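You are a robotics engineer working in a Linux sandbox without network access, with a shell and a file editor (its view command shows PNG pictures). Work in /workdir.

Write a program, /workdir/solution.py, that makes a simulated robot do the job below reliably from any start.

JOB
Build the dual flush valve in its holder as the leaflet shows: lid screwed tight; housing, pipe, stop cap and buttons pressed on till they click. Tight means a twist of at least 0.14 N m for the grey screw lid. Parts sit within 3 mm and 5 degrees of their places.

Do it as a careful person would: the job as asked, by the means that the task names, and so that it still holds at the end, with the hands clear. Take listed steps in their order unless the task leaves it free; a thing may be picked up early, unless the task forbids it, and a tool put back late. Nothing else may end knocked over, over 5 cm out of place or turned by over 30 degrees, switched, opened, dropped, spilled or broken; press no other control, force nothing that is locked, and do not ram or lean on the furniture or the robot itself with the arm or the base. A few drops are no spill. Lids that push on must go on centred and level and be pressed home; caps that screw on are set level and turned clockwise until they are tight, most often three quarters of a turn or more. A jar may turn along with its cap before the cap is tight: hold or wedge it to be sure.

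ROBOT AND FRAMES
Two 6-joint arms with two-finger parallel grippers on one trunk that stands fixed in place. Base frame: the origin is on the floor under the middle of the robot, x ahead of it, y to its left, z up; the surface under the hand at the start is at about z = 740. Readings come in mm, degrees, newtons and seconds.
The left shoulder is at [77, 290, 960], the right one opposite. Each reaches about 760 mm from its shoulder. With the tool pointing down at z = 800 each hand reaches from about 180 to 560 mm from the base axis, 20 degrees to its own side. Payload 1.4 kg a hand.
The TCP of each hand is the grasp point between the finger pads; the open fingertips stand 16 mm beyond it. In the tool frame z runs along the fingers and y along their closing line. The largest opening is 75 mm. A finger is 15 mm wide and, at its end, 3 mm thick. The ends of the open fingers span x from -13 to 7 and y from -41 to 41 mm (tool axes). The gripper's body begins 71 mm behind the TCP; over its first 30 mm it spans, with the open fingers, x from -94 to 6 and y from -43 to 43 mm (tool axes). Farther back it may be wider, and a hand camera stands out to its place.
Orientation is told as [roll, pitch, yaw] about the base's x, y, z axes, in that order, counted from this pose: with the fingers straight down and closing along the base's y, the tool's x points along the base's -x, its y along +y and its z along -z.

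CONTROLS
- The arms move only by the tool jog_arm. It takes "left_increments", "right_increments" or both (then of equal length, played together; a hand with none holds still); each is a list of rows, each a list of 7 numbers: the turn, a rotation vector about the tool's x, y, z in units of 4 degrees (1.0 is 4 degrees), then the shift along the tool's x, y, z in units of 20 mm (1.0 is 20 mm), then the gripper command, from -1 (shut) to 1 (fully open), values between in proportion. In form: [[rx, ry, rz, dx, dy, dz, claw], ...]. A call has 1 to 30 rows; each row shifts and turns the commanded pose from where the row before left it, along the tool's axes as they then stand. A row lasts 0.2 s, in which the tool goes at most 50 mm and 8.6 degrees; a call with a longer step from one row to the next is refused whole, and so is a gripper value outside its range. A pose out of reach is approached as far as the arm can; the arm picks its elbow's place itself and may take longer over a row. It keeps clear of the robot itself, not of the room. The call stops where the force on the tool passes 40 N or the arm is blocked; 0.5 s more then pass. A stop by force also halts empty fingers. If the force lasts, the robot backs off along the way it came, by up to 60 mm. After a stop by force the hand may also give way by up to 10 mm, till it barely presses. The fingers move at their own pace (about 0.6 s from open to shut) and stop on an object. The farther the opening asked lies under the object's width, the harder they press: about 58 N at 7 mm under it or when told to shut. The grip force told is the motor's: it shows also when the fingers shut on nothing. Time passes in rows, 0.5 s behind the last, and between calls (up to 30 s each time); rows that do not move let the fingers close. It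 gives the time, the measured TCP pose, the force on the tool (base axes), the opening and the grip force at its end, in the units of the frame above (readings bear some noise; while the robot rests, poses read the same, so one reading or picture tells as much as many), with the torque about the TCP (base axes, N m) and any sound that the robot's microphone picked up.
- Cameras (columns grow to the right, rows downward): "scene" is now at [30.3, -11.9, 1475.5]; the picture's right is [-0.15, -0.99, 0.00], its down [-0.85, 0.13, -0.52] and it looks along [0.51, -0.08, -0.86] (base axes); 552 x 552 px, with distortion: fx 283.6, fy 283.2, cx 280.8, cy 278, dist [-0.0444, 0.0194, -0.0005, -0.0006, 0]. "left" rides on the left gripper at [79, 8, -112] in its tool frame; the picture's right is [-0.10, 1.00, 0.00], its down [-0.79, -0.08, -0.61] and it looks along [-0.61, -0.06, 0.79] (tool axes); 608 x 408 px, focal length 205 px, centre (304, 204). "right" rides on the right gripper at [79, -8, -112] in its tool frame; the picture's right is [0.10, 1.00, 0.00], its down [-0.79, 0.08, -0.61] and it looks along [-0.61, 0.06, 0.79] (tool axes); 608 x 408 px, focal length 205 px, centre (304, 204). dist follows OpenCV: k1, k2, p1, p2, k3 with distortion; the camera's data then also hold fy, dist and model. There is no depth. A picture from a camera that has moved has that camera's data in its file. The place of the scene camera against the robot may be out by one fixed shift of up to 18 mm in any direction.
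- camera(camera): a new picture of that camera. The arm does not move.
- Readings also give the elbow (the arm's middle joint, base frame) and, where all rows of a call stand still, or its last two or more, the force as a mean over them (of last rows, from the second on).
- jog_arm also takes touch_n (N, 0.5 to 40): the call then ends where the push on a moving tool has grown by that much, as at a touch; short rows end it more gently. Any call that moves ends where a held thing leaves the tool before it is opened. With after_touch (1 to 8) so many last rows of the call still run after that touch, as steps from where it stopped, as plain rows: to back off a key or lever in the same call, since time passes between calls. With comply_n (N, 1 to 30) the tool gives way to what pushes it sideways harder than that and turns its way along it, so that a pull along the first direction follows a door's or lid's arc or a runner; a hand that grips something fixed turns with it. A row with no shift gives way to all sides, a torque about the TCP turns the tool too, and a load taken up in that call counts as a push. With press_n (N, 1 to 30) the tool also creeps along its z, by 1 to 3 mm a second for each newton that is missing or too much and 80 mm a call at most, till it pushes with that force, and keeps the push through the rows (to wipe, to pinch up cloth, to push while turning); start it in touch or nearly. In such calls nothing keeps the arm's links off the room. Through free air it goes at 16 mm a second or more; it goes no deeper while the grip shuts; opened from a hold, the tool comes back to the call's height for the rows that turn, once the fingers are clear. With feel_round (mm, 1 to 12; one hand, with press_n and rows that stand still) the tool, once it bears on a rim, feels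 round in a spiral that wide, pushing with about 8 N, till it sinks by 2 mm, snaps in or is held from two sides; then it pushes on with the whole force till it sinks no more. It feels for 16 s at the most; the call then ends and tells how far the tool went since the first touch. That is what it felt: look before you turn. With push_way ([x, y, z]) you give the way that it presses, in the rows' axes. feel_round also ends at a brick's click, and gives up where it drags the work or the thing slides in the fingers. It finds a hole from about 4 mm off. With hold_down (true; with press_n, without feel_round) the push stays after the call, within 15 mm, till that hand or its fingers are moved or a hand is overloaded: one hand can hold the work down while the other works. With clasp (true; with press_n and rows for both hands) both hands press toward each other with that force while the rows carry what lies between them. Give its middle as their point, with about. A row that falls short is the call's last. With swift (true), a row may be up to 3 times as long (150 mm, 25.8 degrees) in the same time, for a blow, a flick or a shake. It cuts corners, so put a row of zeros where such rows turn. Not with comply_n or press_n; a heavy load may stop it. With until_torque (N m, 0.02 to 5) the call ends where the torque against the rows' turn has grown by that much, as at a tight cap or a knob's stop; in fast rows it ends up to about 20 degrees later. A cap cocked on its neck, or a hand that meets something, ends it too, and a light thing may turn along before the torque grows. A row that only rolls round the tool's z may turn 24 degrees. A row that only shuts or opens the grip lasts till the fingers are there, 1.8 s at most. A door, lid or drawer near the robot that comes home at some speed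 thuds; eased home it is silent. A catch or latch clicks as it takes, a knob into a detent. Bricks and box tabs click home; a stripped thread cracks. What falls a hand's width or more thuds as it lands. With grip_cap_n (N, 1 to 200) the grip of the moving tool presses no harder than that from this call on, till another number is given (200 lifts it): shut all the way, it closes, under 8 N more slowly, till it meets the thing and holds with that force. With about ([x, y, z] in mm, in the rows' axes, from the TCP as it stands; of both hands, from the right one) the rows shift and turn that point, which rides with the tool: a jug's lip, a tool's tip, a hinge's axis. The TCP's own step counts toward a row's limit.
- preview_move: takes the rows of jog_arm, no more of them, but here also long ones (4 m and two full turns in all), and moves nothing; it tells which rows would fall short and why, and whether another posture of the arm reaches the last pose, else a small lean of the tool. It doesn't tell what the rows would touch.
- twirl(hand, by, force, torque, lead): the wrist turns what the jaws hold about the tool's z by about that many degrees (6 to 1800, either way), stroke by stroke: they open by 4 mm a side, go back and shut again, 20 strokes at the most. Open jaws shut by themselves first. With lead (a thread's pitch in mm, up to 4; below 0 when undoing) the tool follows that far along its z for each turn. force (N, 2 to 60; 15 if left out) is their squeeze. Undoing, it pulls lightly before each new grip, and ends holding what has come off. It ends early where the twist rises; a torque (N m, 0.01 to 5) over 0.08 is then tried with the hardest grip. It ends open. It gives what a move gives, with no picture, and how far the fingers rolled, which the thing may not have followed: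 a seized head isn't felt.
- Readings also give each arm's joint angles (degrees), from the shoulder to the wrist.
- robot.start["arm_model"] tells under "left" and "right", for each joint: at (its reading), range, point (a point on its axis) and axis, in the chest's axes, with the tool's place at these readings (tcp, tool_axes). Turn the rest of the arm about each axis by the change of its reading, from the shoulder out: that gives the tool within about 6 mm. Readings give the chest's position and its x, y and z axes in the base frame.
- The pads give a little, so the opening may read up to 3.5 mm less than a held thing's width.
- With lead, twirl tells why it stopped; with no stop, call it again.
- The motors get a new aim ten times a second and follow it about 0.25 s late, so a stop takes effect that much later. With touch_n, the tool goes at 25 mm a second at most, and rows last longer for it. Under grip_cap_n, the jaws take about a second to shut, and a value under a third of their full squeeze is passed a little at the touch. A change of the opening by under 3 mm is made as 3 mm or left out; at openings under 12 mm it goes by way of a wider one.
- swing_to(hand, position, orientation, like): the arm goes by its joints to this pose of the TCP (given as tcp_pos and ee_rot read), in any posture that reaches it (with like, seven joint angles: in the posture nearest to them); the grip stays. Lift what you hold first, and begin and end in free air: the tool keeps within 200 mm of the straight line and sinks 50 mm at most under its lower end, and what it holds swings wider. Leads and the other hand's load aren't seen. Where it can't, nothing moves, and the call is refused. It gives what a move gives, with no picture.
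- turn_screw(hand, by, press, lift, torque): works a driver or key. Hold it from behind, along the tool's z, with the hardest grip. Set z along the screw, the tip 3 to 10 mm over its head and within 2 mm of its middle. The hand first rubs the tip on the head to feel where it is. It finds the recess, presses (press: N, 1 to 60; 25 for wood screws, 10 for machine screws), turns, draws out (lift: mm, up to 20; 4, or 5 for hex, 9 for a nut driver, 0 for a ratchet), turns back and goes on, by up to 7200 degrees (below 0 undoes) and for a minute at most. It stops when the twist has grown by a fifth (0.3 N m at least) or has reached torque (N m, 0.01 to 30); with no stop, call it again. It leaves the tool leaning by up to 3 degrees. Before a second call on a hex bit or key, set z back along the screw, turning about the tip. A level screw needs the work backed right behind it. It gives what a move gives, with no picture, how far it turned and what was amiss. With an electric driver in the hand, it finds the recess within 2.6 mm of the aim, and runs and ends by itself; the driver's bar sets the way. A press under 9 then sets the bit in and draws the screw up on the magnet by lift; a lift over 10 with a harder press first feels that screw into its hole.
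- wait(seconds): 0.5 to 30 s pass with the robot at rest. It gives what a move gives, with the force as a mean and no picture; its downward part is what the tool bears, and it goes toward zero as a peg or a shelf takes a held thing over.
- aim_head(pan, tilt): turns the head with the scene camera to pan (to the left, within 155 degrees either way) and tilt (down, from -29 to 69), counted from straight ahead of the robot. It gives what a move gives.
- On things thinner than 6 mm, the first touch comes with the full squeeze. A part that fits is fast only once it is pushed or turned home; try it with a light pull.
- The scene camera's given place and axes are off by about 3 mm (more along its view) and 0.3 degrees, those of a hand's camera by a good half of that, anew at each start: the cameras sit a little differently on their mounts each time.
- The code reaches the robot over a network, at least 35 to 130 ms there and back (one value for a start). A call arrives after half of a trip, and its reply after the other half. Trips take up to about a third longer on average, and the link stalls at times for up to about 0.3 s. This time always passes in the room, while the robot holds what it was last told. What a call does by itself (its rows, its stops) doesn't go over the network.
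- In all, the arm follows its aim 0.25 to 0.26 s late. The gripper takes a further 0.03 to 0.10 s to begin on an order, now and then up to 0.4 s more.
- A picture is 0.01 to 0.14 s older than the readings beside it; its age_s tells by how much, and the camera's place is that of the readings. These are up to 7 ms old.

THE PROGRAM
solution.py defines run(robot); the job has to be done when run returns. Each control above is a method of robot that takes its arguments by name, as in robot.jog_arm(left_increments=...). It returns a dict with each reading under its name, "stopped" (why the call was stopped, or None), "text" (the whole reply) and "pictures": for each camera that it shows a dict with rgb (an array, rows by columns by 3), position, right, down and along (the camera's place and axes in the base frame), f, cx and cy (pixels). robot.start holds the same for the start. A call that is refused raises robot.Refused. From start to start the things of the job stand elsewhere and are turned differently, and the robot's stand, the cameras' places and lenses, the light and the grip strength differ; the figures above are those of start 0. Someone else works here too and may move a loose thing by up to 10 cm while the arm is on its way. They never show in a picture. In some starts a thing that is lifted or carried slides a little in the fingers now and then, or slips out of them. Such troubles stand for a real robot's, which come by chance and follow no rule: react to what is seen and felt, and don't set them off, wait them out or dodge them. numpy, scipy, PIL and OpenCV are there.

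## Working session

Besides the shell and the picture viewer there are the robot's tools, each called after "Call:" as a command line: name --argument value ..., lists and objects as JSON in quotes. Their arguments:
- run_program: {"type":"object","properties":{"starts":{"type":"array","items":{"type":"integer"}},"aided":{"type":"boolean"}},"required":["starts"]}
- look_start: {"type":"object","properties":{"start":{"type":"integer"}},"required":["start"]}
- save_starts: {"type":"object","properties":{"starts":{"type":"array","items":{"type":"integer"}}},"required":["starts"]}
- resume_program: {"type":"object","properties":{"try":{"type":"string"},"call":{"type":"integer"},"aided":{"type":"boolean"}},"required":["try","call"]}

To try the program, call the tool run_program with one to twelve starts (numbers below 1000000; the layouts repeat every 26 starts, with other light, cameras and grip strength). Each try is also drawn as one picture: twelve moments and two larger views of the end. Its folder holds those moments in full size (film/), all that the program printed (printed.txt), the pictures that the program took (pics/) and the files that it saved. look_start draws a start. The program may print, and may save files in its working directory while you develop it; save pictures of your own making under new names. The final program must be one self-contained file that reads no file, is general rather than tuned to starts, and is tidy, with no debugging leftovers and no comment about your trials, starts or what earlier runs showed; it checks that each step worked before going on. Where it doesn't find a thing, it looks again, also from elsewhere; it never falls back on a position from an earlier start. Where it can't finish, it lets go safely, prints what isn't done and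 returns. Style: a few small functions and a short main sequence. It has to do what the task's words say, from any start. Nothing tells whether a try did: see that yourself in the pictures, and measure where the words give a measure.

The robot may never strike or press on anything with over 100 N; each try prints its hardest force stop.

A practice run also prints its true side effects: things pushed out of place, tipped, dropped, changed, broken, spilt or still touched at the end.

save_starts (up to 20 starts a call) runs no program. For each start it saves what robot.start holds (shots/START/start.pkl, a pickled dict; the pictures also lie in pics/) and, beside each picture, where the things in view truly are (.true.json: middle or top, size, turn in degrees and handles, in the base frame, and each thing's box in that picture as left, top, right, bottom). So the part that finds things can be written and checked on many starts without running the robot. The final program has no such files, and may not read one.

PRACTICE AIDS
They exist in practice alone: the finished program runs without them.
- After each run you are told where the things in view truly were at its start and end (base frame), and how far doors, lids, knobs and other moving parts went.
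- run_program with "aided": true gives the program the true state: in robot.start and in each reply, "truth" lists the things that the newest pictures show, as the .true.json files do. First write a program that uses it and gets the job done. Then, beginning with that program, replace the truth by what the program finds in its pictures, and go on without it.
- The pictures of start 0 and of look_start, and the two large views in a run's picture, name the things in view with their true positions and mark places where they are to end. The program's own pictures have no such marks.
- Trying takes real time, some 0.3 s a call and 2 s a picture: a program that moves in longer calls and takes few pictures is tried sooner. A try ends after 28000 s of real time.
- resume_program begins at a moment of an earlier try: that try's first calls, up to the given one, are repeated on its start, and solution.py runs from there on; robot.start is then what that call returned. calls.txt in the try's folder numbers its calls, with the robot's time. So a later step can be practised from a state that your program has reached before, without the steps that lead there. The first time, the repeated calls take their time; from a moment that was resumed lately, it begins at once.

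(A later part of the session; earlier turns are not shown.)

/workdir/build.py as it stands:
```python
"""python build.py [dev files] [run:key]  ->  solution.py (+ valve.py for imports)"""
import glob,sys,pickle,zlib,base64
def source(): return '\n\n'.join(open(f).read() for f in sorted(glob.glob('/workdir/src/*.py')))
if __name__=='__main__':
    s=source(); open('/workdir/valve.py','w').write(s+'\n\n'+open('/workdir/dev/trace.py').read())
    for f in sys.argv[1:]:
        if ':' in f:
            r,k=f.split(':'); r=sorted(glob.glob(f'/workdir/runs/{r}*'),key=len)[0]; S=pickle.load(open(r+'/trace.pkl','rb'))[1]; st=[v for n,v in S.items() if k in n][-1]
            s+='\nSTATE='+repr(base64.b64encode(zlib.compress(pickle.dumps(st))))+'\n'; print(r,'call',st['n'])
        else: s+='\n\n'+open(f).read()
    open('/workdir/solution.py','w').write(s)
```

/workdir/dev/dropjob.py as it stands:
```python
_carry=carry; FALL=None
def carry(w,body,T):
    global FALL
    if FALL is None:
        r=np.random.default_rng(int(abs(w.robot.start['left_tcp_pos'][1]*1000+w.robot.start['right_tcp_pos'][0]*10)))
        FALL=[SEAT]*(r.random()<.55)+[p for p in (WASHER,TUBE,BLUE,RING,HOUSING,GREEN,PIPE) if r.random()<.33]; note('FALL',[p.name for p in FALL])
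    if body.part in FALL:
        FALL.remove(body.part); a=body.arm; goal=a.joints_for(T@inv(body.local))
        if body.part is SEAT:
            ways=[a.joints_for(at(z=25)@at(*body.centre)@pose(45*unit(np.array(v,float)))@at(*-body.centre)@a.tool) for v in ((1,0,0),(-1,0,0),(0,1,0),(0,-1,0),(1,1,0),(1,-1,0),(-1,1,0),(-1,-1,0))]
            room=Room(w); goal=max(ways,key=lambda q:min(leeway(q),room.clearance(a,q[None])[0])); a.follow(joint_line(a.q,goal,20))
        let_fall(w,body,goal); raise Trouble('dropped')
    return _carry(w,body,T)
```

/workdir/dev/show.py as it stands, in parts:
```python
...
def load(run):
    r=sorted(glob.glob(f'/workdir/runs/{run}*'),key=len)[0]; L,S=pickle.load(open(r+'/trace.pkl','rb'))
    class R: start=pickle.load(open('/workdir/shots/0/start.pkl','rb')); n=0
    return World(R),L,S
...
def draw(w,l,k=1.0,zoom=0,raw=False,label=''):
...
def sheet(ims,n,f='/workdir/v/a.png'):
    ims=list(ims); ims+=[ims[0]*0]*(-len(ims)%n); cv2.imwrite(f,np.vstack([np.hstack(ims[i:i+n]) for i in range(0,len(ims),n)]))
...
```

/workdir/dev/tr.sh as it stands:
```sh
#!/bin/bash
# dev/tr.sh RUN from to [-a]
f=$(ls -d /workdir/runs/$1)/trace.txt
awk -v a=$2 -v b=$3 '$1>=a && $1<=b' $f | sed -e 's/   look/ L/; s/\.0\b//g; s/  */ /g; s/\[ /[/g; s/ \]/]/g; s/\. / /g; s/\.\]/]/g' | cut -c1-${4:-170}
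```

Call:
run_program --starts '[10,11,12,13,14,15,16,17,18,19,20,21]' --aided true

```text
start 10: the program ran to its end; ended at 1081 s after 464 calls; force stops 0; side effects: none; picture: runs/036_start10/film.png
truly, at the start (base frame, mm): valve seat middle [619.0, 201.0, 798.0], turned -142.0 degrees; red seal washer middle [607.0, -99.0, 758.0], turned -62.0 degrees; grey lift tube middle [478.0, -229.0, 788.0], turned 58.0 degrees; blue float middle [370.0, -15.0, 755.0], turned -88.0 degrees; steel ring weight middle [360.0, 124.0, 744.0], turned 177.0 degrees; green float middle [370.0, -325.0, 754.0], turned -79.0 degrees; white valve housing middle [359.0, 287.0, 768.0], turned -179.0 degrees; black overflow pipe middle [659.0, -199.0, 808.0], turned -62.0 degrees; yellow stop cap middle [374.0, 59.0, 747.0], turned 140.0 degrees; grey screw lid middle [642.0, 49.0, 751.0], turned 60.0 degrees; large flush button middle [512.0, 174.0, 748.0], turned -150.0 degrees; small flush button middle [507.0, 390.0, 748.0], turned -3.0 degrees
truly, at the end (base frame, mm): valve seat middle [497.0, -3.0, 806.0], turned -90.0 degrees; grey lift tube middle [497.0, 1.0, 830.0], turned 73.0 degrees; blue float middle [498.0, 1.0, 825.0], turned -73.0 degrees; steel ring weight middle [498.0, 1.0, 845.0], turned 117.0 degrees; green float middle [497.0, 49.0, 820.0], turned -113.0 degrees; white valve housing middle [497.0, 0.0, 828.0], turned -91.0 degrees; black overflow pipe middle [661.0, -102.0, 751.0], turned -154.0 degrees; yellow stop cap middle [497.0, 48.0, 862.0], turned -40.0 degrees; grey screw lid middle [642.0, 49.0, 751.0], turned 60.0 degrees; large flush button middle [512.0, 174.0, 748.0], turned -150.0 degrees; small flush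 button middle [507.0, 390.0, 748.0], turned -3.0 degrees
76 Trying again: the valve seat does not sit right.
138 Trying again: the seal washer does not sit right.
154 Trying again: the fingers missed the seal washer.
168 Trying again: the seal washer has settled by itself.
432 Trying again: dropped.
439 Trying again: no arm can bring the overflow pipe to its place.
442 Trying again: no arm can bring the overflow pipe to its place.
445 Trying again: no arm can bring the overflow pipe to its place.
447 Trying again: no arm can bring the overflow pipe to its place.
449 Trying again: no arm can bring the overflow pipe to its place.
451 Trying again: no arm can bring the overflow pipe to its place.
453 Trying again: no arm can bring the overflow pipe to its place.
455 Trying again: no arm can bring the overflow pipe to its place.
457 Trying again: no arm can bring the overflow pipe to its place.
459 Trying again: no arm can bring the overflow pipe to its place.
461 Trying again: no arm can bring the overflow pipe to its place.
461 Stopped: the overflow pipe could not be mounted.
464 Not done: overflow pipe, screw lid, small button, large button
1590 s 125 pics 250 cpu

start 11: the program ran to its end; ended at 863 s after 360 calls; force stops 0; side effects: none; picture: runs/036_start11/film.png
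truly, at the start (base frame, mm): valve seat middle [592.0, -54.0, 798.0], turned 171.0 degrees; red seal washer middle [475.0, -210.0, 758.0], turned -94.0 degrees; grey lift tube middle [635.0, 27.0, 788.0], turned -83.0 degrees; blue float middle [240.0, -243.0, 755.0], turned -36.0 degrees; steel ring weight middle [378.0, -91.0, 744.0], turned -147.0 degrees; green float middle [359.0, -443.0, 754.0], turned -151.0 degrees; white valve housing middle [547.0, 122.0, 768.0], turned 8.0 degrees; black overflow pipe middle [467.0, -323.0, 808.0], turned -94.0 degrees; yellow stop cap middle [374.0, -217.0, 747.0], turned 23.0 degrees; grey screw lid middle [286.0, -37.0, 751.0], turned 73.0 degrees; large flush button middle [423.0, 76.0, 748.0], turned -63.0 degrees; small flush button middle [604.0, 246.0, 748.0], turned 155.0 degrees; peg board middle [471.0, -268.0, 757.0], turned -94.0 degrees
truly, at the end (base frame, mm): valve seat middle [447.0, -53.0, 806.0], turned -91.0 degrees; grey lift tube middle [447.0, -50.0, 830.0], turned -87.0 degrees; green float middle [710.0, -427.0, 755.0], turned 30.0 degrees; white valve housing middle [447.0, -50.0, 828.0], turned 89.0 degrees; black overflow pipe middle [467.0, -323.0, 808.0], turned -94.0 degrees; yellow stop cap middle [374.0, -217.0, 747.0], turned 23.0 degrees; grey screw lid middle [286.0, -37.0, 751.0], turned 73.0 degrees; large flush button middle [423.0, 76.0, 748.0], turned -63.0 degrees; small flush button middle [604.0, 246.0, 748.0], turned 155.0 degrees; peg board middle [471.0, -268.0, 757.0], turned -94.0 degrees
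38 Trying again: dropped.
322 Trying again: dropped.
334 Trying again: no arm can bring the green float to its place.
337 Trying again: no arm can bring the green float to its place.
340 Trying again: no arm can bring the green float to its place.
343 Trying again: no arm can bring the green float to its place.
345 Trying again: no arm can bring the green float to its place.
347 Trying again: no arm can bring the green float to its place.
349 Trying again: no arm can bring the green float to its place.
351 Trying again: no arm can bring the green float to its place.
353 Trying again: no arm can bring the green float to its place.
355 Trying again: no arm can bring the green float to its place.
357 Trying again: no arm can bring the green float to its place.
357 Stopped: the green float could not be mounted.
360 Not done: green float, stop cap, overflow pipe, screw lid, small button, large button
1231 s 95 pics 200 cpu

start 12: the program ran to its end; ended at 1518 s after 764 calls; force stops 0; side effects: none; picture: runs/036_start12/film.png
truly, at the start (base frame, mm): valve seat middle [363.0, -202.0, 798.0], turned -171.0 degrees; red seal washer middle [557.0, -309.0, 758.0], turned -100.0 degrees; grey lift tube middle [689.0, -275.0, 788.0], turned -4.0 degrees; blue float middle [639.0, -123.0, 755.0], turned -57.0 degrees; steel ring weight middle [419.0, -470.0, 744.0], turned -54.0 degrees; green float middle [400.0, -277.0, 754.0], turned -123.0 degrees; white valve housing middle [580.0, 64.0, 768.0], turned 8.0 degrees; black overflow pipe middle [537.0, -420.0, 808.0], turned -100.0 degrees; yellow stop cap middle [312.0, -319.0, 747.0], turned -62.0 degrees; grey screw lid middle [383.0, -86.0, 751.0], turned 128.0 degrees; large flush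 button middle [401.0, 62.0, 748.0], turned 133.0 degrees; small flush button middle [344.0, 82.0, 748.0], turned -165.0 degrees; peg board middle [547.0, -366.0, 757.0], turned -100.0 degrees
truly, at the end (base frame, mm): valve seat middle [497.0, -153.0, 806.0], turned -91.0 degrees; grey lift tube middle [497.0, -150.0, 830.0], turned -37.0 degrees; green float middle [498.0, -102.0, 820.0], turned 152.0 degrees; white valve housing middle [497.0, -150.0, 828.0], turned 180.0 degrees; black overflow pipe middle [497.0, -197.0, 831.0], turned -25.0 degrees; yellow stop cap middle [498.0, -102.0, 862.0], turned 118.0 degrees; grey screw lid middle [497.0, -150.0, 886.0], turned -90.0 degrees; large flush button middle [497.0, -139.0, 898.0], turned -90.0 degrees; small flush button middle [497.0, -165.0, 898.0], turned -90.0 degrees
83 Trying again: stopped in row 2 (right hand): the held thing left the tool; the commanded pose is now the measured one.
94 Trying again: the seal washer has settled by itself.
118 Trying again: dropped.
274 Trying again: dropped.
358 Trying again: stopped in row 15 (left hand): the arm was blocked; the commanded pose is now the measured one.
381 Trying again: dropped.
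764 The valve is built.
2057 s 187 pics 233 cpu

start 13: the program ran to its end; ended at 1664 s after 804 calls; force stops 0; side effects: none; picture: runs/036_start13/film.png
truly, at the start (base frame, mm): valve seat middle [601.0, 120.0, 798.0], turned -120.0 degrees; red seal washer middle [506.0, -226.0, 758.0], turned -87.0 degrees; grey lift tube middle [622.0, -73.0, 755.0], turned -96.0 degrees; blue float middle [408.0, -249.0, 755.0], turned 176.0 degrees; steel ring weight middle [650.0, -261.0, 744.0], turned 164.0 degrees; green float middle [319.0, 2.0, 754.0], turned 84.0 degrees; white valve housing middle [396.0, 187.0, 768.0], turned -110.0 degrees; black overflow pipe middle [513.0, -339.0, 808.0], turned -87.0 degrees; yellow stop cap middle [600.0, -407.0, 747.0], turned 177.0 degrees; grey screw lid middle [406.0, 59.0, 751.0], turned 6.0 degrees; small flush button middle [481.0, 177.0, 748.0], turned 47.0 degrees; peg board middle [510.0, -284.0, 757.0], turned -87.0 degrees
truly, at the end (base frame, mm): valve seat middle [497.0, -53.0, 806.0], turned -91.0 degrees; grey lift tube middle [498.0, -50.0, 830.0], turned -116.0 degrees; green float middle [499.0, -3.0, 820.0], turned 85.0 degrees; white valve housing middle [497.0, -50.0, 828.0], turned 88.0 degrees; black overflow pipe middle [496.0, -97.0, 831.0], turned -13.0 degrees; yellow stop cap middle [498.0, -2.0, 862.0], turned -109.0 degrees; grey screw lid middle [497.0, -50.0, 886.0], turned -92.0 degrees; large flush button middle [498.0, -40.0, 898.0], turned -94.0 degrees; small flush button middle [497.0, -66.0, 898.0], turned -93.0 degrees
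37 Trying again: dropped.
82 Trying again: the valve seat does not sit right.
161 Trying again: the lift tube is not where it was.
266 Trying again: dropped.
804 The valve is built.
2260 s 181 pics 197 cpu

start 14: the program ran to its end; ended at 479 s after 229 calls; force stops 0; side effects: none; picture: runs/036_start14/film.png
truly, at the start (base frame, mm): valve seat middle [255.0, 99.0, 798.0], turned -125.0 degrees; red seal washer middle [528.0, -269.0, 758.0], turned -94.0 degrees; grey lift tube middle [323.0, -380.0, 788.0], turned -78.0 degrees; blue float middle [581.0, -187.0, 755.0], turned -141.0 degrees; steel ring weight middle [411.0, -283.0, 744.0], turned -141.0 degrees; green float middle [343.0, -49.0, 754.0], turned 57.0 degrees; white valve housing middle [507.0, 81.0, 768.0], turned 179.0 degrees; black overflow pipe middle [521.0, -382.0, 808.0], turned -94.0 degrees; yellow stop cap middle [651.0, -228.0, 747.0], turned -174.0 degrees; grey screw lid middle [384.0, 39.0, 751.0], turned 104.0 degrees; large flush button middle [591.0, -33.0, 748.0], turned -92.0 degrees; small flush button middle [515.0, -63.0, 748.0], turned 22.0 degrees; peg board middle [524.0, -327.0, 757.0], turned -94.0 degrees
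truly, at the end (base frame, mm): valve seat middle [447.0, -103.0, 806.0], turned -90.0 degrees; red seal washer middle [447.0, -100.0, 780.0], turned 32.0 degrees; grey lift tube middle [447.0, -100.0, 830.0], turned -19.0 degrees; blue float middle [448.0, -100.0, 825.0], turned -83.0 degrees; steel ring weight middle [474.0, -196.0, 748.0], turned 60.0 degrees; green float middle [343.0, -49.0, 754.0], turned 57.0 degrees; white valve housing middle [507.0, 81.0, 768.0], turned 179.0 degrees; black overflow pipe middle [521.0, -382.0, 808.0], turned -94.0 degrees; yellow stop cap middle [651.0, -228.0, 747.0], turned -174.0 degrees; grey screw lid middle [384.0, 39.0, 751.0], turned 104.0 degrees; large flush button middle [591.0, -33.0, 748.0], turned -92.0 degrees; small flush button middle [537.0, -126.0, 748.0], turned 30.0 degrees; peg board middle [524.0, -327.0, 757.0], turned -94.0 degrees
76 Trying again: dropped.
198 Trying again: dropped.
204 Trying again: no arm can bring the ring weight to its place.
207 Trying again: no arm can bring the ring weight to its place.
210 Trying again: no arm can bring the ring weight to its place.
212 Trying again: no arm can bring the ring weight to its place.
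214 Trying again: no arm can bring the ring weight to its place.
216 Trying again: no arm can bring the ring weight to its place.
218 Trying again: no arm can bring the ring weight to its place.
220 Trying again: no arm can bring the ring weight to its place.
222 Trying again: no arm can bring the ring weight to its place.
224 Trying again: no arm can bring the ring weight to its place.
226 Trying again: no arm can bring the ring weight to its place.
226 Stopped: the ring weight could not be mounted.
229 Not done: ring weight, housing, green float, stop cap, overflow pipe, screw lid, small button, large button
764 s 61 pics 115 cpu

start 15: the program ran to its end; ended at 543 s after 192 calls; force stops 0; side effects: none; picture: runs/036_start15/film.png
truly, at the start (base frame, mm): valve seat middle [559.0, -239.0, 798.0], turned 24.0 degrees; red seal washer middle [364.0, -303.0, 758.0], turned -135.0 degrees; grey lift tube middle [326.0, -491.0, 788.0], turned 52.0 degrees; blue float middle [429.0, -355.0, 755.0], turned 131.0 degrees; steel ring weight middle [312.0, -36.0, 744.0], turned -104.0 degrees; green float middle [242.0, -121.0, 754.0], turned -58.0 degrees; white valve housing middle [476.0, 41.0, 768.0], turned 136.0 degrees; black overflow pipe middle [284.0, -383.0, 808.0], turned -135.0 degrees; yellow stop cap middle [316.0, -216.0, 747.0], turned 53.0 degrees; grey screw lid middle [673.0, 219.0, 751.0], turned -104.0 degrees; large flush button middle [722.0, -110.0, 748.0], turned 100.0 degrees; small flush button middle [544.0, -89.0, 748.0], turned -33.0 degrees; peg board middle [323.0, -344.0, 757.0], turned -135.0 degrees; valve leaflet middle [659.0, -397.0, 873.0], turned -135.0 degrees
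truly, at the end (base frame, mm): valve seat middle [420.0, -141.0, 806.0], turned -135.0 degrees; red seal washer middle [380.0, -229.0, 746.0], turned 176.0 degrees; grey lift tube middle [326.0, -491.0, 788.0], turned 52.0 degrees; blue float middle [429.0, -355.0, 755.0], turned 131.0 degrees; steel ring weight middle [312.0, -36.0, 744.0], turned -104.0 degrees; green float middle [242.0, -121.0, 754.0], turned -58.0 degrees; white valve housing middle [476.0, 41.0, 768.0], turned 136.0 degrees; black overflow pipe middle [284.0, -383.0, 808.0], turned -135.0 degrees; yellow stop cap middle [316.0, -216.0, 747.0], turned 53.0 degrees; grey screw lid middle [673.0, 219.0, 751.0], turned -104.0 degrees; large flush button middle [722.0, -110.0, 748.0], turned 100.0 degrees; small flush button middle [544.0, -89.0, 748.0], turned -33.0 degrees; peg board middle [323.0, -344.0, 757.0], turned -135.0 degrees; valve carton middle [355.0, -779.0, 790.0], turned -141.0 degrees
80 Trying again: dropped.
92 Trying again: the seal washer is not where it was.
99 Trying again: the seal washer is not where it was.
106 Trying again: the seal washer is not where it was.
116 Trying again: the seal washer is not where it was.
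123 Trying again: the seal washer is not where it was.
130 Trying again: the seal washer is not where it was.
144 Trying again: the seal washer is not where it was.
151 Trying again: the seal washer is not where it was.
158 Trying again: the seal washer is not where it was.
173 Trying again: the fingers missed the seal washer.
187 Trying again: the seal washer is not where it was.
187 Stopped: the seal washer was not found.
192 Not done: seal washer, lift tube, blue float, ring weight, housing, green float, stop cap, overflow pipe, screw lid, small button, large button
820 s 54 pics 178 cpu

start 16: the program ran to its end; ended at 1391 s after 687 calls; force stops 0; side effects: none; picture: runs/036_start16/film.png
truly, at the start (base frame, mm): valve seat middle [610.0, 36.0, 798.0], turned 115.0 degrees; red seal washer middle [594.0, -190.0, 758.0], turned -115.0 degrees; grey lift tube middle [386.0, -276.0, 788.0], turned 93.0 degrees; blue float middle [400.0, -100.0, 755.0], turned 1.0 degrees; steel ring weight middle [338.0, -415.0, 744.0], turned -169.0 degrees; green float middle [638.0, -424.0, 754.0], turned -26.0 degrees; white valve housing middle [446.0, 129.0, 768.0], turned -31.0 degrees; black overflow pipe middle [545.0, -292.0, 808.0], turned -115.0 degrees; yellow stop cap middle [405.0, -412.0, 747.0], turned -29.0 degrees; grey screw lid middle [313.0, -81.0, 751.0], turned 4.0 degrees; large flush button middle [705.0, 242.0, 748.0], turned 119.0 degrees; small flush button middle [420.0, 15.0, 748.0], turned -140.0 degrees
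truly, at the end (base frame, mm): valve seat middle [497.0, -103.0, 806.0], turned -91.0 degrees; grey lift tube middle [498.0, -100.0, 830.0], turned 64.0 degrees; blue float middle [498.0, -100.0, 825.0], turned -179.0 degrees; green float middle [499.0, -52.0, 820.0], turned 79.0 degrees; white valve housing middle [497.0, -100.0, 828.0], turned -92.0 degrees; black overflow pipe middle [496.0, -147.0, 831.0], turned -41.0 degrees; yellow stop cap middle [498.0, -52.0, 862.0], turned 60.0 degrees; grey screw lid middle [497.0, -100.0, 886.0], turned -91.0 degrees; large flush button middle [303.0, -69.0, 748.0], turned 0.0 degrees; small flush button middle [497.0, -115.0, 898.0], turned -90.0 degrees
206 Trying again: dropped.
272 Trying again: dropped.
657 Trying again: the large button is not where it was.
662 Trying again: no arm can bring the large button to its place.
665 Trying again: no arm can bring the large button to its place.
668 Trying again: no arm can bring the large button to its place.
670 Trying again: no arm can bring the large button to its place.
672 Trying again: no arm can bring the large button to its place.
674 Trying again: no arm can bring the large button to its place.
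676 Trying again: no arm can bring the large button to its place.
678 Trying again: no arm can bring the large button to its place.
680 Trying again: no arm can bring the large button to its place.
682 Trying again: no arm can bring the large button to its place.
684 Trying again: no arm can bring the large button to its place.
684 Stopped: the large button could not be mounted.
687 Not done: large button
1928 s 154 pics 230 cpu

start 17: the program ran to its end; ended at 314 s after 88 calls; force stops 0; side effects: none; picture: runs/036_start17/film.png
truly, at the start (base frame, mm): valve seat middle [302.0, 1.0, 798.0], turned -55.0 degrees; red seal washer middle [492.0, -244.0, 758.0], turned -159.0 degrees; grey lift tube middle [516.0, 56.0, 755.0], turned -46.0 degrees; blue float middle [389.0, 74.0, 755.0], turned -109.0 degrees; steel ring weight middle [256.0, -229.0, 744.0], turned -64.0 degrees; green float middle [196.0, -424.0, 754.0], turned -113.0 degrees; white valve housing middle [661.0, -31.0, 768.0], turned -133.0 degrees; black overflow pipe middle [387.0, -286.0, 808.0], turned -159.0 degrees; grey screw lid middle [459.0, 221.0, 751.0], turned 135.0 degrees; large flush button middle [541.0, -93.0, 748.0], turned -163.0 degrees; small flush button middle [564.0, 210.0, 748.0], turned -124.0 degrees; peg board middle [438.0, -266.0, 757.0], turned -159.0 degrees; valve leaflet middle [703.0, -281.0, 873.0], turned -135.0 degrees
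truly, at the end (base frame, mm): valve seat middle [235.0, -53.0, 754.0], turned -31.0 degrees; red seal washer middle [492.0, -244.0, 758.0], turned -159.0 degrees; grey lift tube middle [516.0, 56.0, 755.0], turned -46.0 degrees; blue float middle [389.0, 74.0, 755.0], turned -109.0 degrees; steel ring weight middle [256.0, -229.0, 744.0], turned -64.0 degrees; green float middle [196.0, -424.0, 754.0], turned -113.0 degrees; white valve housing middle [661.0, -31.0, 768.0], turned -133.0 degrees; black overflow pipe middle [387.0, -286.0, 808.0], turned -159.0 degrees; grey screw lid middle [459.0, 221.0, 751.0], turned 135.0 degrees; large flush button middle [541.0, -93.0, 748.0], turned -163.0 degrees; small flush button middle [564.0, 210.0, 748.0], turned -124.0 degrees; valve carton middle [355.0, -709.0, 790.0], turned -141.0 degrees; peg board middle [438.0, -266.0, 757.0], turned -159.0 degrees
42 Trying again: dropped.
63 Trying again: no arm can bring the valve seat to its place.
66 Trying again: no arm can bring the valve seat to its place.
69 Trying again: no arm can bring the valve seat to its place.
71 Trying again: no arm can bring the valve seat to its place.
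73 Trying again: no arm can bring the valve seat to its place.
75 Trying again: no arm can bring the valve seat to its place.
77 Trying again: no arm can bring the valve seat to its place.
79 Trying again: no arm can bring the valve seat to its place.
81 Trying again: no arm can bring the valve seat to its place.
83 Trying again: no arm can bring the valve seat to its place.
85 Trying again: no arm can bring the valve seat to its place.
85 Stopped: the valve seat could not be mounted.
88 Not done: valve seat, seal washer, lift tube, blue float, ring weight, housing, green float, stop cap, overflow pipe, screw lid, small button, large button
608 s 21 pics 137 cpu

start 18: the program ran to its end; ended at 1392 s after 706 calls; force stops 0; side effects: none; picture: runs/036_start18/film.png
truly, at the start (base frame, mm): valve seat middle [370.0, 153.0, 798.0], turned 173.0 degrees; red seal washer middle [614.0, -148.0, 758.0], turned -98.0 degrees; grey lift tube middle [288.0, -336.0, 788.0], turned 134.0 degrees; blue float middle [308.0, -160.0, 755.0], turned 130.0 degrees; steel ring weight middle [481.0, -183.0, 744.0], turned 124.0 degrees; green float middle [446.0, -261.0, 754.0], turned 6.0 degrees; white valve housing middle [307.0, 338.0, 768.0], turned -121.0 degrees; black overflow pipe middle [597.0, -260.0, 808.0], turned -98.0 degrees; yellow stop cap middle [315.0, -99.0, 747.0], turned 61.0 degrees; grey screw lid middle [618.0, -5.0, 751.0], turned 41.0 degrees; large flush button middle [273.0, 7.0, 748.0], turned -169.0 degrees; small flush button middle [530.0, 279.0, 748.0], turned 129.0 degrees; peg board middle [605.0, -205.0, 757.0], turned -98.0 degrees
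truly, at the end (base frame, mm): valve seat middle [447.0, -53.0, 806.0], turned -90.0 degrees; grey lift tube middle [447.0, -50.0, 830.0], turned 55.0 degrees; green float middle [448.0, -2.0, 820.0], turned 14.0 degrees; white valve housing middle [447.0, -50.0, 828.0], turned -180.0 degrees; black overflow pipe middle [446.0, -97.0, 831.0], turned -25.0 degrees; yellow stop cap middle [447.0, -2.0, 862.0], turned 75.0 degrees; grey screw lid middle [447.0, -50.0, 886.0], turned -89.0 degrees; large flush button middle [447.0, -40.0, 898.0], turned -87.0 degrees; small flush button middle [447.0, -66.0, 898.0], turned -88.0 degrees
38 Trying again: dropped.
109 Trying again: dropped.
706 The valve is built.
1965 s 165 pics 173 cpu

start 19: the program ran to its end; ended at 356 s after 107 calls; force stops 0; side effects: none; picture: runs/036_start19/film.png
truly, at the start (base frame, mm): valve seat middle [348.0, 214.0, 798.0], turned 172.0 degrees; red seal washer middle [511.0, -325.0, 758.0], turned -76.0 degrees; grey lift tube middle [285.0, -360.0, 788.0], turned 148.0 degrees; blue float middle [480.0, -222.0, 755.0], turned 36.0 degrees; steel ring weight middle [373.0, -472.0, 744.0], turned 141.0 degrees; green float middle [432.0, -367.0, 754.0], turned 136.0 degrees; white valve housing middle [509.0, 54.0, 768.0], turned 151.0 degrees; black overflow pipe middle [538.0, -435.0, 808.0], turned -76.0 degrees; grey screw lid middle [544.0, -139.0, 751.0], turned 4.0 degrees; large flush button middle [243.0, 163.0, 748.0], turned 71.0 degrees; small flush button middle [307.0, 56.0, 748.0], turned -11.0 degrees; peg board middle [525.0, -381.0, 757.0], turned -76.0 degrees
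truly, at the end (base frame, mm): valve seat middle [259.0, 219.0, 785.0], turned 165.0 degrees; red seal washer middle [511.0, -325.0, 758.0], turned -76.0 degrees; grey lift tube middle [285.0, -360.0, 788.0], turned 148.0 degrees; blue float middle [480.0, -222.0, 755.0], turned 36.0 degrees; steel ring weight middle [373.0, -472.0, 744.0], turned 141.0 degrees; green float middle [432.0, -367.0, 754.0], turned 136.0 degrees; white valve housing middle [509.0, 54.0, 768.0], turned 151.0 degrees; black overflow pipe middle [538.0, -435.0, 808.0], turned -76.0 degrees; yellow stop cap middle [575.0, -233.0, 747.0], turned 145.0 degrees; grey screw lid middle [544.0, -139.0, 751.0], turned 4.0 degrees; large flush button middle [243.0, 163.0, 748.0], turned 71.0 degrees; small flush button middle [307.0, 56.0, 748.0], turned -11.0 degrees; peg board middle [525.0, -381.0, 757.0], turned -76.0 degrees
22 Trying again: the valve seat is not where it was.
48 Trying again: dropped.
103 Stopped: the valve seat was not found.
107 Not done: valve seat, seal washer, lift tube, blue float, ring weight, housing, green float, stop cap, overflow pipe, screw lid, small button, large button
685 s 40 pics 162 cpu

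start 20: the program ran to its end; ended at 1203 s after 618 calls; force stops 0; side effects: none; picture: runs/036_start20/film.png
truly, at the start (base frame, mm): valve seat middle [493.0, 145.0, 798.0], turned -20.0 degrees; red seal washer middle [450.0, -215.0, 758.0], turned -92.0 degrees; grey lift tube middle [618.0, -285.0, 788.0], turned -45.0 degrees; blue float middle [352.0, -175.0, 755.0], turned 12.0 degrees; steel ring weight middle [288.0, -216.0, 744.0], turned 110.0 degrees; green float middle [552.0, -86.0, 754.0], turned 126.0 degrees; white valve housing middle [360.0, 235.0, 768.0], turned -95.0 degrees; black overflow pipe middle [445.0, -328.0, 808.0], turned -92.0 degrees; yellow stop cap middle [345.0, -71.0, 747.0], turned 124.0 degrees; grey screw lid middle [591.0, 37.0, 751.0], turned -104.0 degrees; large flush button middle [291.0, -27.0, 748.0], turned 70.0 degrees; small flush button middle [287.0, 30.0, 748.0], turned 96.0 degrees; peg board middle [447.0, -273.0, 757.0], turned -92.0 degrees
truly, at the end (base frame, mm): valve seat middle [447.0, -53.0, 806.0], turned -91.0 degrees; grey lift tube middle [447.0, -49.0, 830.0], turned -16.0 degrees; green float middle [448.0, -2.0, 820.0], turned 115.0 degrees; white valve housing middle [447.0, -50.0, 828.0], turned 89.0 degrees; black overflow pipe middle [446.0, -97.0, 831.0], turned -18.0 degrees; yellow stop cap middle [448.0, -2.0, 862.0], turned -87.0 degrees; grey screw lid middle [447.0, -50.0, 886.0], turned -92.0 degrees; large flush button middle [448.0, -39.0, 898.0], turned -92.0 degrees; small flush button middle [447.0, -65.0, 898.0], turned -92.0 degrees; peg board middle [448.0, -273.0, 757.0], turned -92.0 degrees
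618 The valve is built.
1850 s 145 pics 144 cpu

start 21: the program ran to its end; ended at 1095 s after 471 calls; force stops 0; side effects: none; picture: runs/036_start21/film.png
truly, at the start (base frame, mm): valve seat middle [496.0, -38.0, 798.0], turned -80.0 degrees; red seal washer middle [642.0, -295.0, 758.0], turned -76.0 degrees; grey lift tube middle [527.0, -560.0, 788.0], turned 60.0 degrees; blue float middle [532.0, -460.0, 755.0], turned 161.0 degrees; steel ring weight middle [368.0, -152.0, 744.0], turned 172.0 degrees; green float middle [315.0, -196.0, 754.0], turned -91.0 degrees; white valve housing middle [503.0, 131.0, 768.0], turned -30.0 degrees; black overflow pipe middle [669.0, -404.0, 808.0], turned -76.0 degrees; yellow stop cap middle [536.0, -337.0, 747.0], turned -123.0 degrees; grey screw lid middle [629.0, -103.0, 751.0], turned -136.0 degrees; large flush button middle [639.0, 74.0, 748.0], turned 180.0 degrees; small flush button middle [370.0, -11.0, 748.0], turned -179.0 degrees; peg board middle [656.0, -351.0, 757.0], turned -76.0 degrees
truly, at the end (base frame, mm): valve seat middle [497.0, -203.0, 806.0], turned -90.0 degrees; red seal washer middle [497.0, -200.0, 780.0], turned -73.0 degrees; grey lift tube middle [497.0, -200.0, 830.0], turned 75.0 degrees; green float middle [474.0, -147.0, 761.0], turned -93.0 degrees; white valve housing middle [497.0, -200.0, 828.0], turned 180.0 degrees; black overflow pipe middle [669.0, -404.0, 808.0], turned -76.0 degrees; yellow stop cap middle [536.0, -337.0, 747.0], turned -123.0 degrees; grey screw lid middle [629.0, -103.0, 751.0], turned -136.0 degrees; large flush button middle [639.0, 74.0, 748.0], turned 180.0 degrees; small flush button middle [370.0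, -11.0, 748.0], turned -179.0 degrees
62 Trying again: dropped.
135 Trying again: stopped in row 7 (right hand): the held thing left the tool; the commanded pose is now the measured one.
162 Trying again: dropped.
283 Trying again: dropped.
409 Trying again: dropped.
467 Stopped: the green float was not found.
471 Not done: green float, stop cap, overflow pipe, screw lid, small button, large button
1480 s 136 pics 241 cpu
```

```bash
cd /workdir; grep -H -E "DROP" runs/036_*/trace.txt | sed -e 's/runs.036_start//; s/.trace.txt//; s/\.0\b//g; s/  */ /g; s/\[ /[/g; s/\([0-9]\)\.[0-9]*/\1/g' | cut -c1-150; dev/tr.sh 036_start16 650 664; dev/tr.sh 036_start12 345 362;  dev/tr.sh 036_start15 80 125
```

```text
10:432 p124 DROP overflow pipe row 3 from [674 -200 912] low 111 tilt 6 -> [661, -102, 751] 90 -154
11:38 p14 DROP valve seat row 1 from [584 -63 853] low 60 tilt 45 -> [587, -18, 798] 0 139
11:322 p92 DROP green float row 8 from [453 -389 900] low 143 tilt 14 -> [710, -427, 755] 90 30
12:118 p36 DROP lift tube row 10 from [506 -145 949] low 160 tilt 7 -> [604, -101, 756] 97 -51
12:274 p79 DROP housing row 6 from [613 -96 854] low 84 tilt 92 -> [578, 106, 769] 90 -105
12:381 p109 DROP green float row 7 from [464 -244 900] low 144 tilt 14 -> [562, -256, 755] 90 -94
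13:37 p14 DROP valve seat row 1 from [606 117 849] low 55 tilt 44 -> [626, 133, 798] 0 -89
13:266 p73 DROP ring weight row 3 from [626 -196 830] low 85 tilt 2 -> [635, -218, 744] 0 169
14:76 p26 DROP seal washer row 9 from [497 -166 876] low 132 tilt 5 -> [550, -140, 742] 0 -69
14:198 p60 DROP ring weight row 6 from [459 -164 895 ] low 149 tilt 4 -> [474, -196, 748] 169 60
15:80 p24 DROP seal washer row 5 from [383 -188 864] low 121 tilt 3 -> [387, -222, 747] 14 176
16:206 p58 DROP ring weight row 5 from [371 -361 803] low 57 tilt 6 -> [360, -386, 744] 0 171
16:272 p74 DROP housing row 5 from [465 130 915] low 132 tilt 74 -> [449, 134, 769] 90 -116
17:42 p15 DROP valve seat row 1 from [302 -8 857] low 53 tilt 45 -> [235, -53, 754] 111 -31
18:38 p14 DROP valve seat row 1 from [373 153 860] low 63 tilt 44 -> [408, 206, 798] 0 -152
18:109 p30 DROP seal washer row 2 from [625 -147 845] low 101 tilt 5 -> [616, -147, 758] 0 -96
19:48 p17 DROP valve seat row 1 from [283 233 860] low 66 tilt 44 -> [259, 219, 785] 60 165
21:62 p24 DROP valve seat row 1 from [489 -43 851] low 42 tilt 44 -> [492, -13, 798] 0 -70
21:162 p45 DROP seal washer row 3 from [647 -300 852] low 108 tilt 5 -> [643, -294, 758] 0 -76
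21:283 p80 DROP ring weight row 10 from [464 -180 938] low 191 tilt 12 -> [430, -183, 745] 180 109
21:409 p113 DROP green float row 9 from [392 -187 880] low 125 tilt 11 -> [474, -147, 761] 90 -93
654 p152 plan large button right tilt 7 [2.5 -0 13] False
657 p153 L large button 0.02 base None gap 64 err [52 83 3.9] true [303, -69, 748] 0 0.00
657 p153 PRINT Trying again: the large button is not where it was.
662 p154 TROUBLE in plan no arm can bring the large button to its place
662 p154 PRINT Trying again: no arm can bring the large button to its place.
345 p102 settle [0.3 -0.4 15] x1
346 p103 L housing 0.65 base 0.86 gap 57 off [0.6 -0.1 16.9] err [3.7 3.4 0.4] true [498, -151, 844] 1 -180.00
351 p103 settle [0.2 -0.3 8.9] x5
352 p104 L housing 0.65 base 0.87 gap 57 off [0.3 -0.3 8.9] err [3.9 4 0.4] true [498, -152, 836] 1 180.00
353 p104 dip [-0.8 0.9 2.2]
354 p104 slide [0.7 -0.1 2.2]
355 p105 L housing 0.67 base 0.86 gap 57 off [0 -0 1.8] err [3.9 4 0.2] true [498, -152, 829] 1 -180.00
356 p105 slide [-0.3 -0.1 1.8]
357 p105 said ['heard: snap', 'stopped in row 15 (left hand): the arm was blocked; the commanded pose is now the measured one']
358 p105 TROUBLE in press stopped in row 15 (left hand): the arm was blocked; the commanded pose is now the measured one
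358 p105 PRINT Trying again: stopped in row 15 (left hand): the arm was blocked; the commanded pose is now the measured one.
80 p24 DROP seal washer row 5 from [383.2 -188.4 864.9] low 121.47 tilt 3.99 -> [387, -222, 747] 14 176.00
80 p24 PRINT Trying again: dropped.
87 p25 plan seal washer right tilt 15 [0 0 4.5] False
89 p26 L seal washer 0.59 base 0.78 gap 59 JUMP 6.13 err [-12.4 0.4 10.4] true [387, -222, 747] 14 176.00
92 p27 L seal washer 0.39 base 0.82 gap 59 err [-12.5 0.4 10.4] true [387, -222, 747] 14 176.00
92 p27 PRINT Trying again: the seal washer is not where it was.
97 p28 plan seal washer right tilt 15 [0 -0 4.5] False
99 p29 L seal washer 0.27 base 0.82 gap 59 err [-11.1 5.3 10.7] true [387, -222, 747] 14 176.00
99 p29 PRINT Trying again: the seal washer is not where it was.
104 p30 plan seal washer right tilt 38 [0 0 5.7] False
106 p31 L seal washer 0.12 base 0.71 gap 59 err [-11 5.4 10.7] true [387, -222, 747] 14 176.00
106 p31 PRINT Trying again: the seal washer is not where it was.
111 p32 plan seal washer right tilt 15 [0 0 4.5] False
113 p33 L seal washer 0.54 base 0.83 gap 59 JUMP 5.07 err [-9.8 0.3 10.4] true [387, -222, 747] 14 176.00
116 p34 L seal washer 0.37 base None gap 59 err [-9.8 0.3 10.4] true [387, -222, 747] 14 176.00
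116 p34 PRINT Trying again: the seal washer is not where it was.
121 p35 plan seal washer right tilt 48 [0 0 5.8] False
123 p36 L seal washer 0.13 base 0.62 gap 59 err [-10.9 5.1 10.7] true [387, -222, 747] 14 176.00
123 p36 PRINT Trying again: the seal washer is not where it was.
```

```bash
cd /workdir && python build.py && python - <<'E'
import sys; sys.path.insert(0,'/workdir/dev')
from show import *
ims=[]
for run,ids in (('036_start16',(-1,)),('036_start10',(-1,)),('036_start11',(-1,)),('036_start14',(-1,)),('036_start15',(27,29)),('036_start17',(-1,)),('036_start19',(17,)),('036_start21',(114,))):
    w,L,S=load(run); ims+=[draw(w,L[i-1 if i>0 else i],1,0,False,f'{run} {i}') for i in ids]
sheet(ims,3)
E
```

```text
(no output)
```

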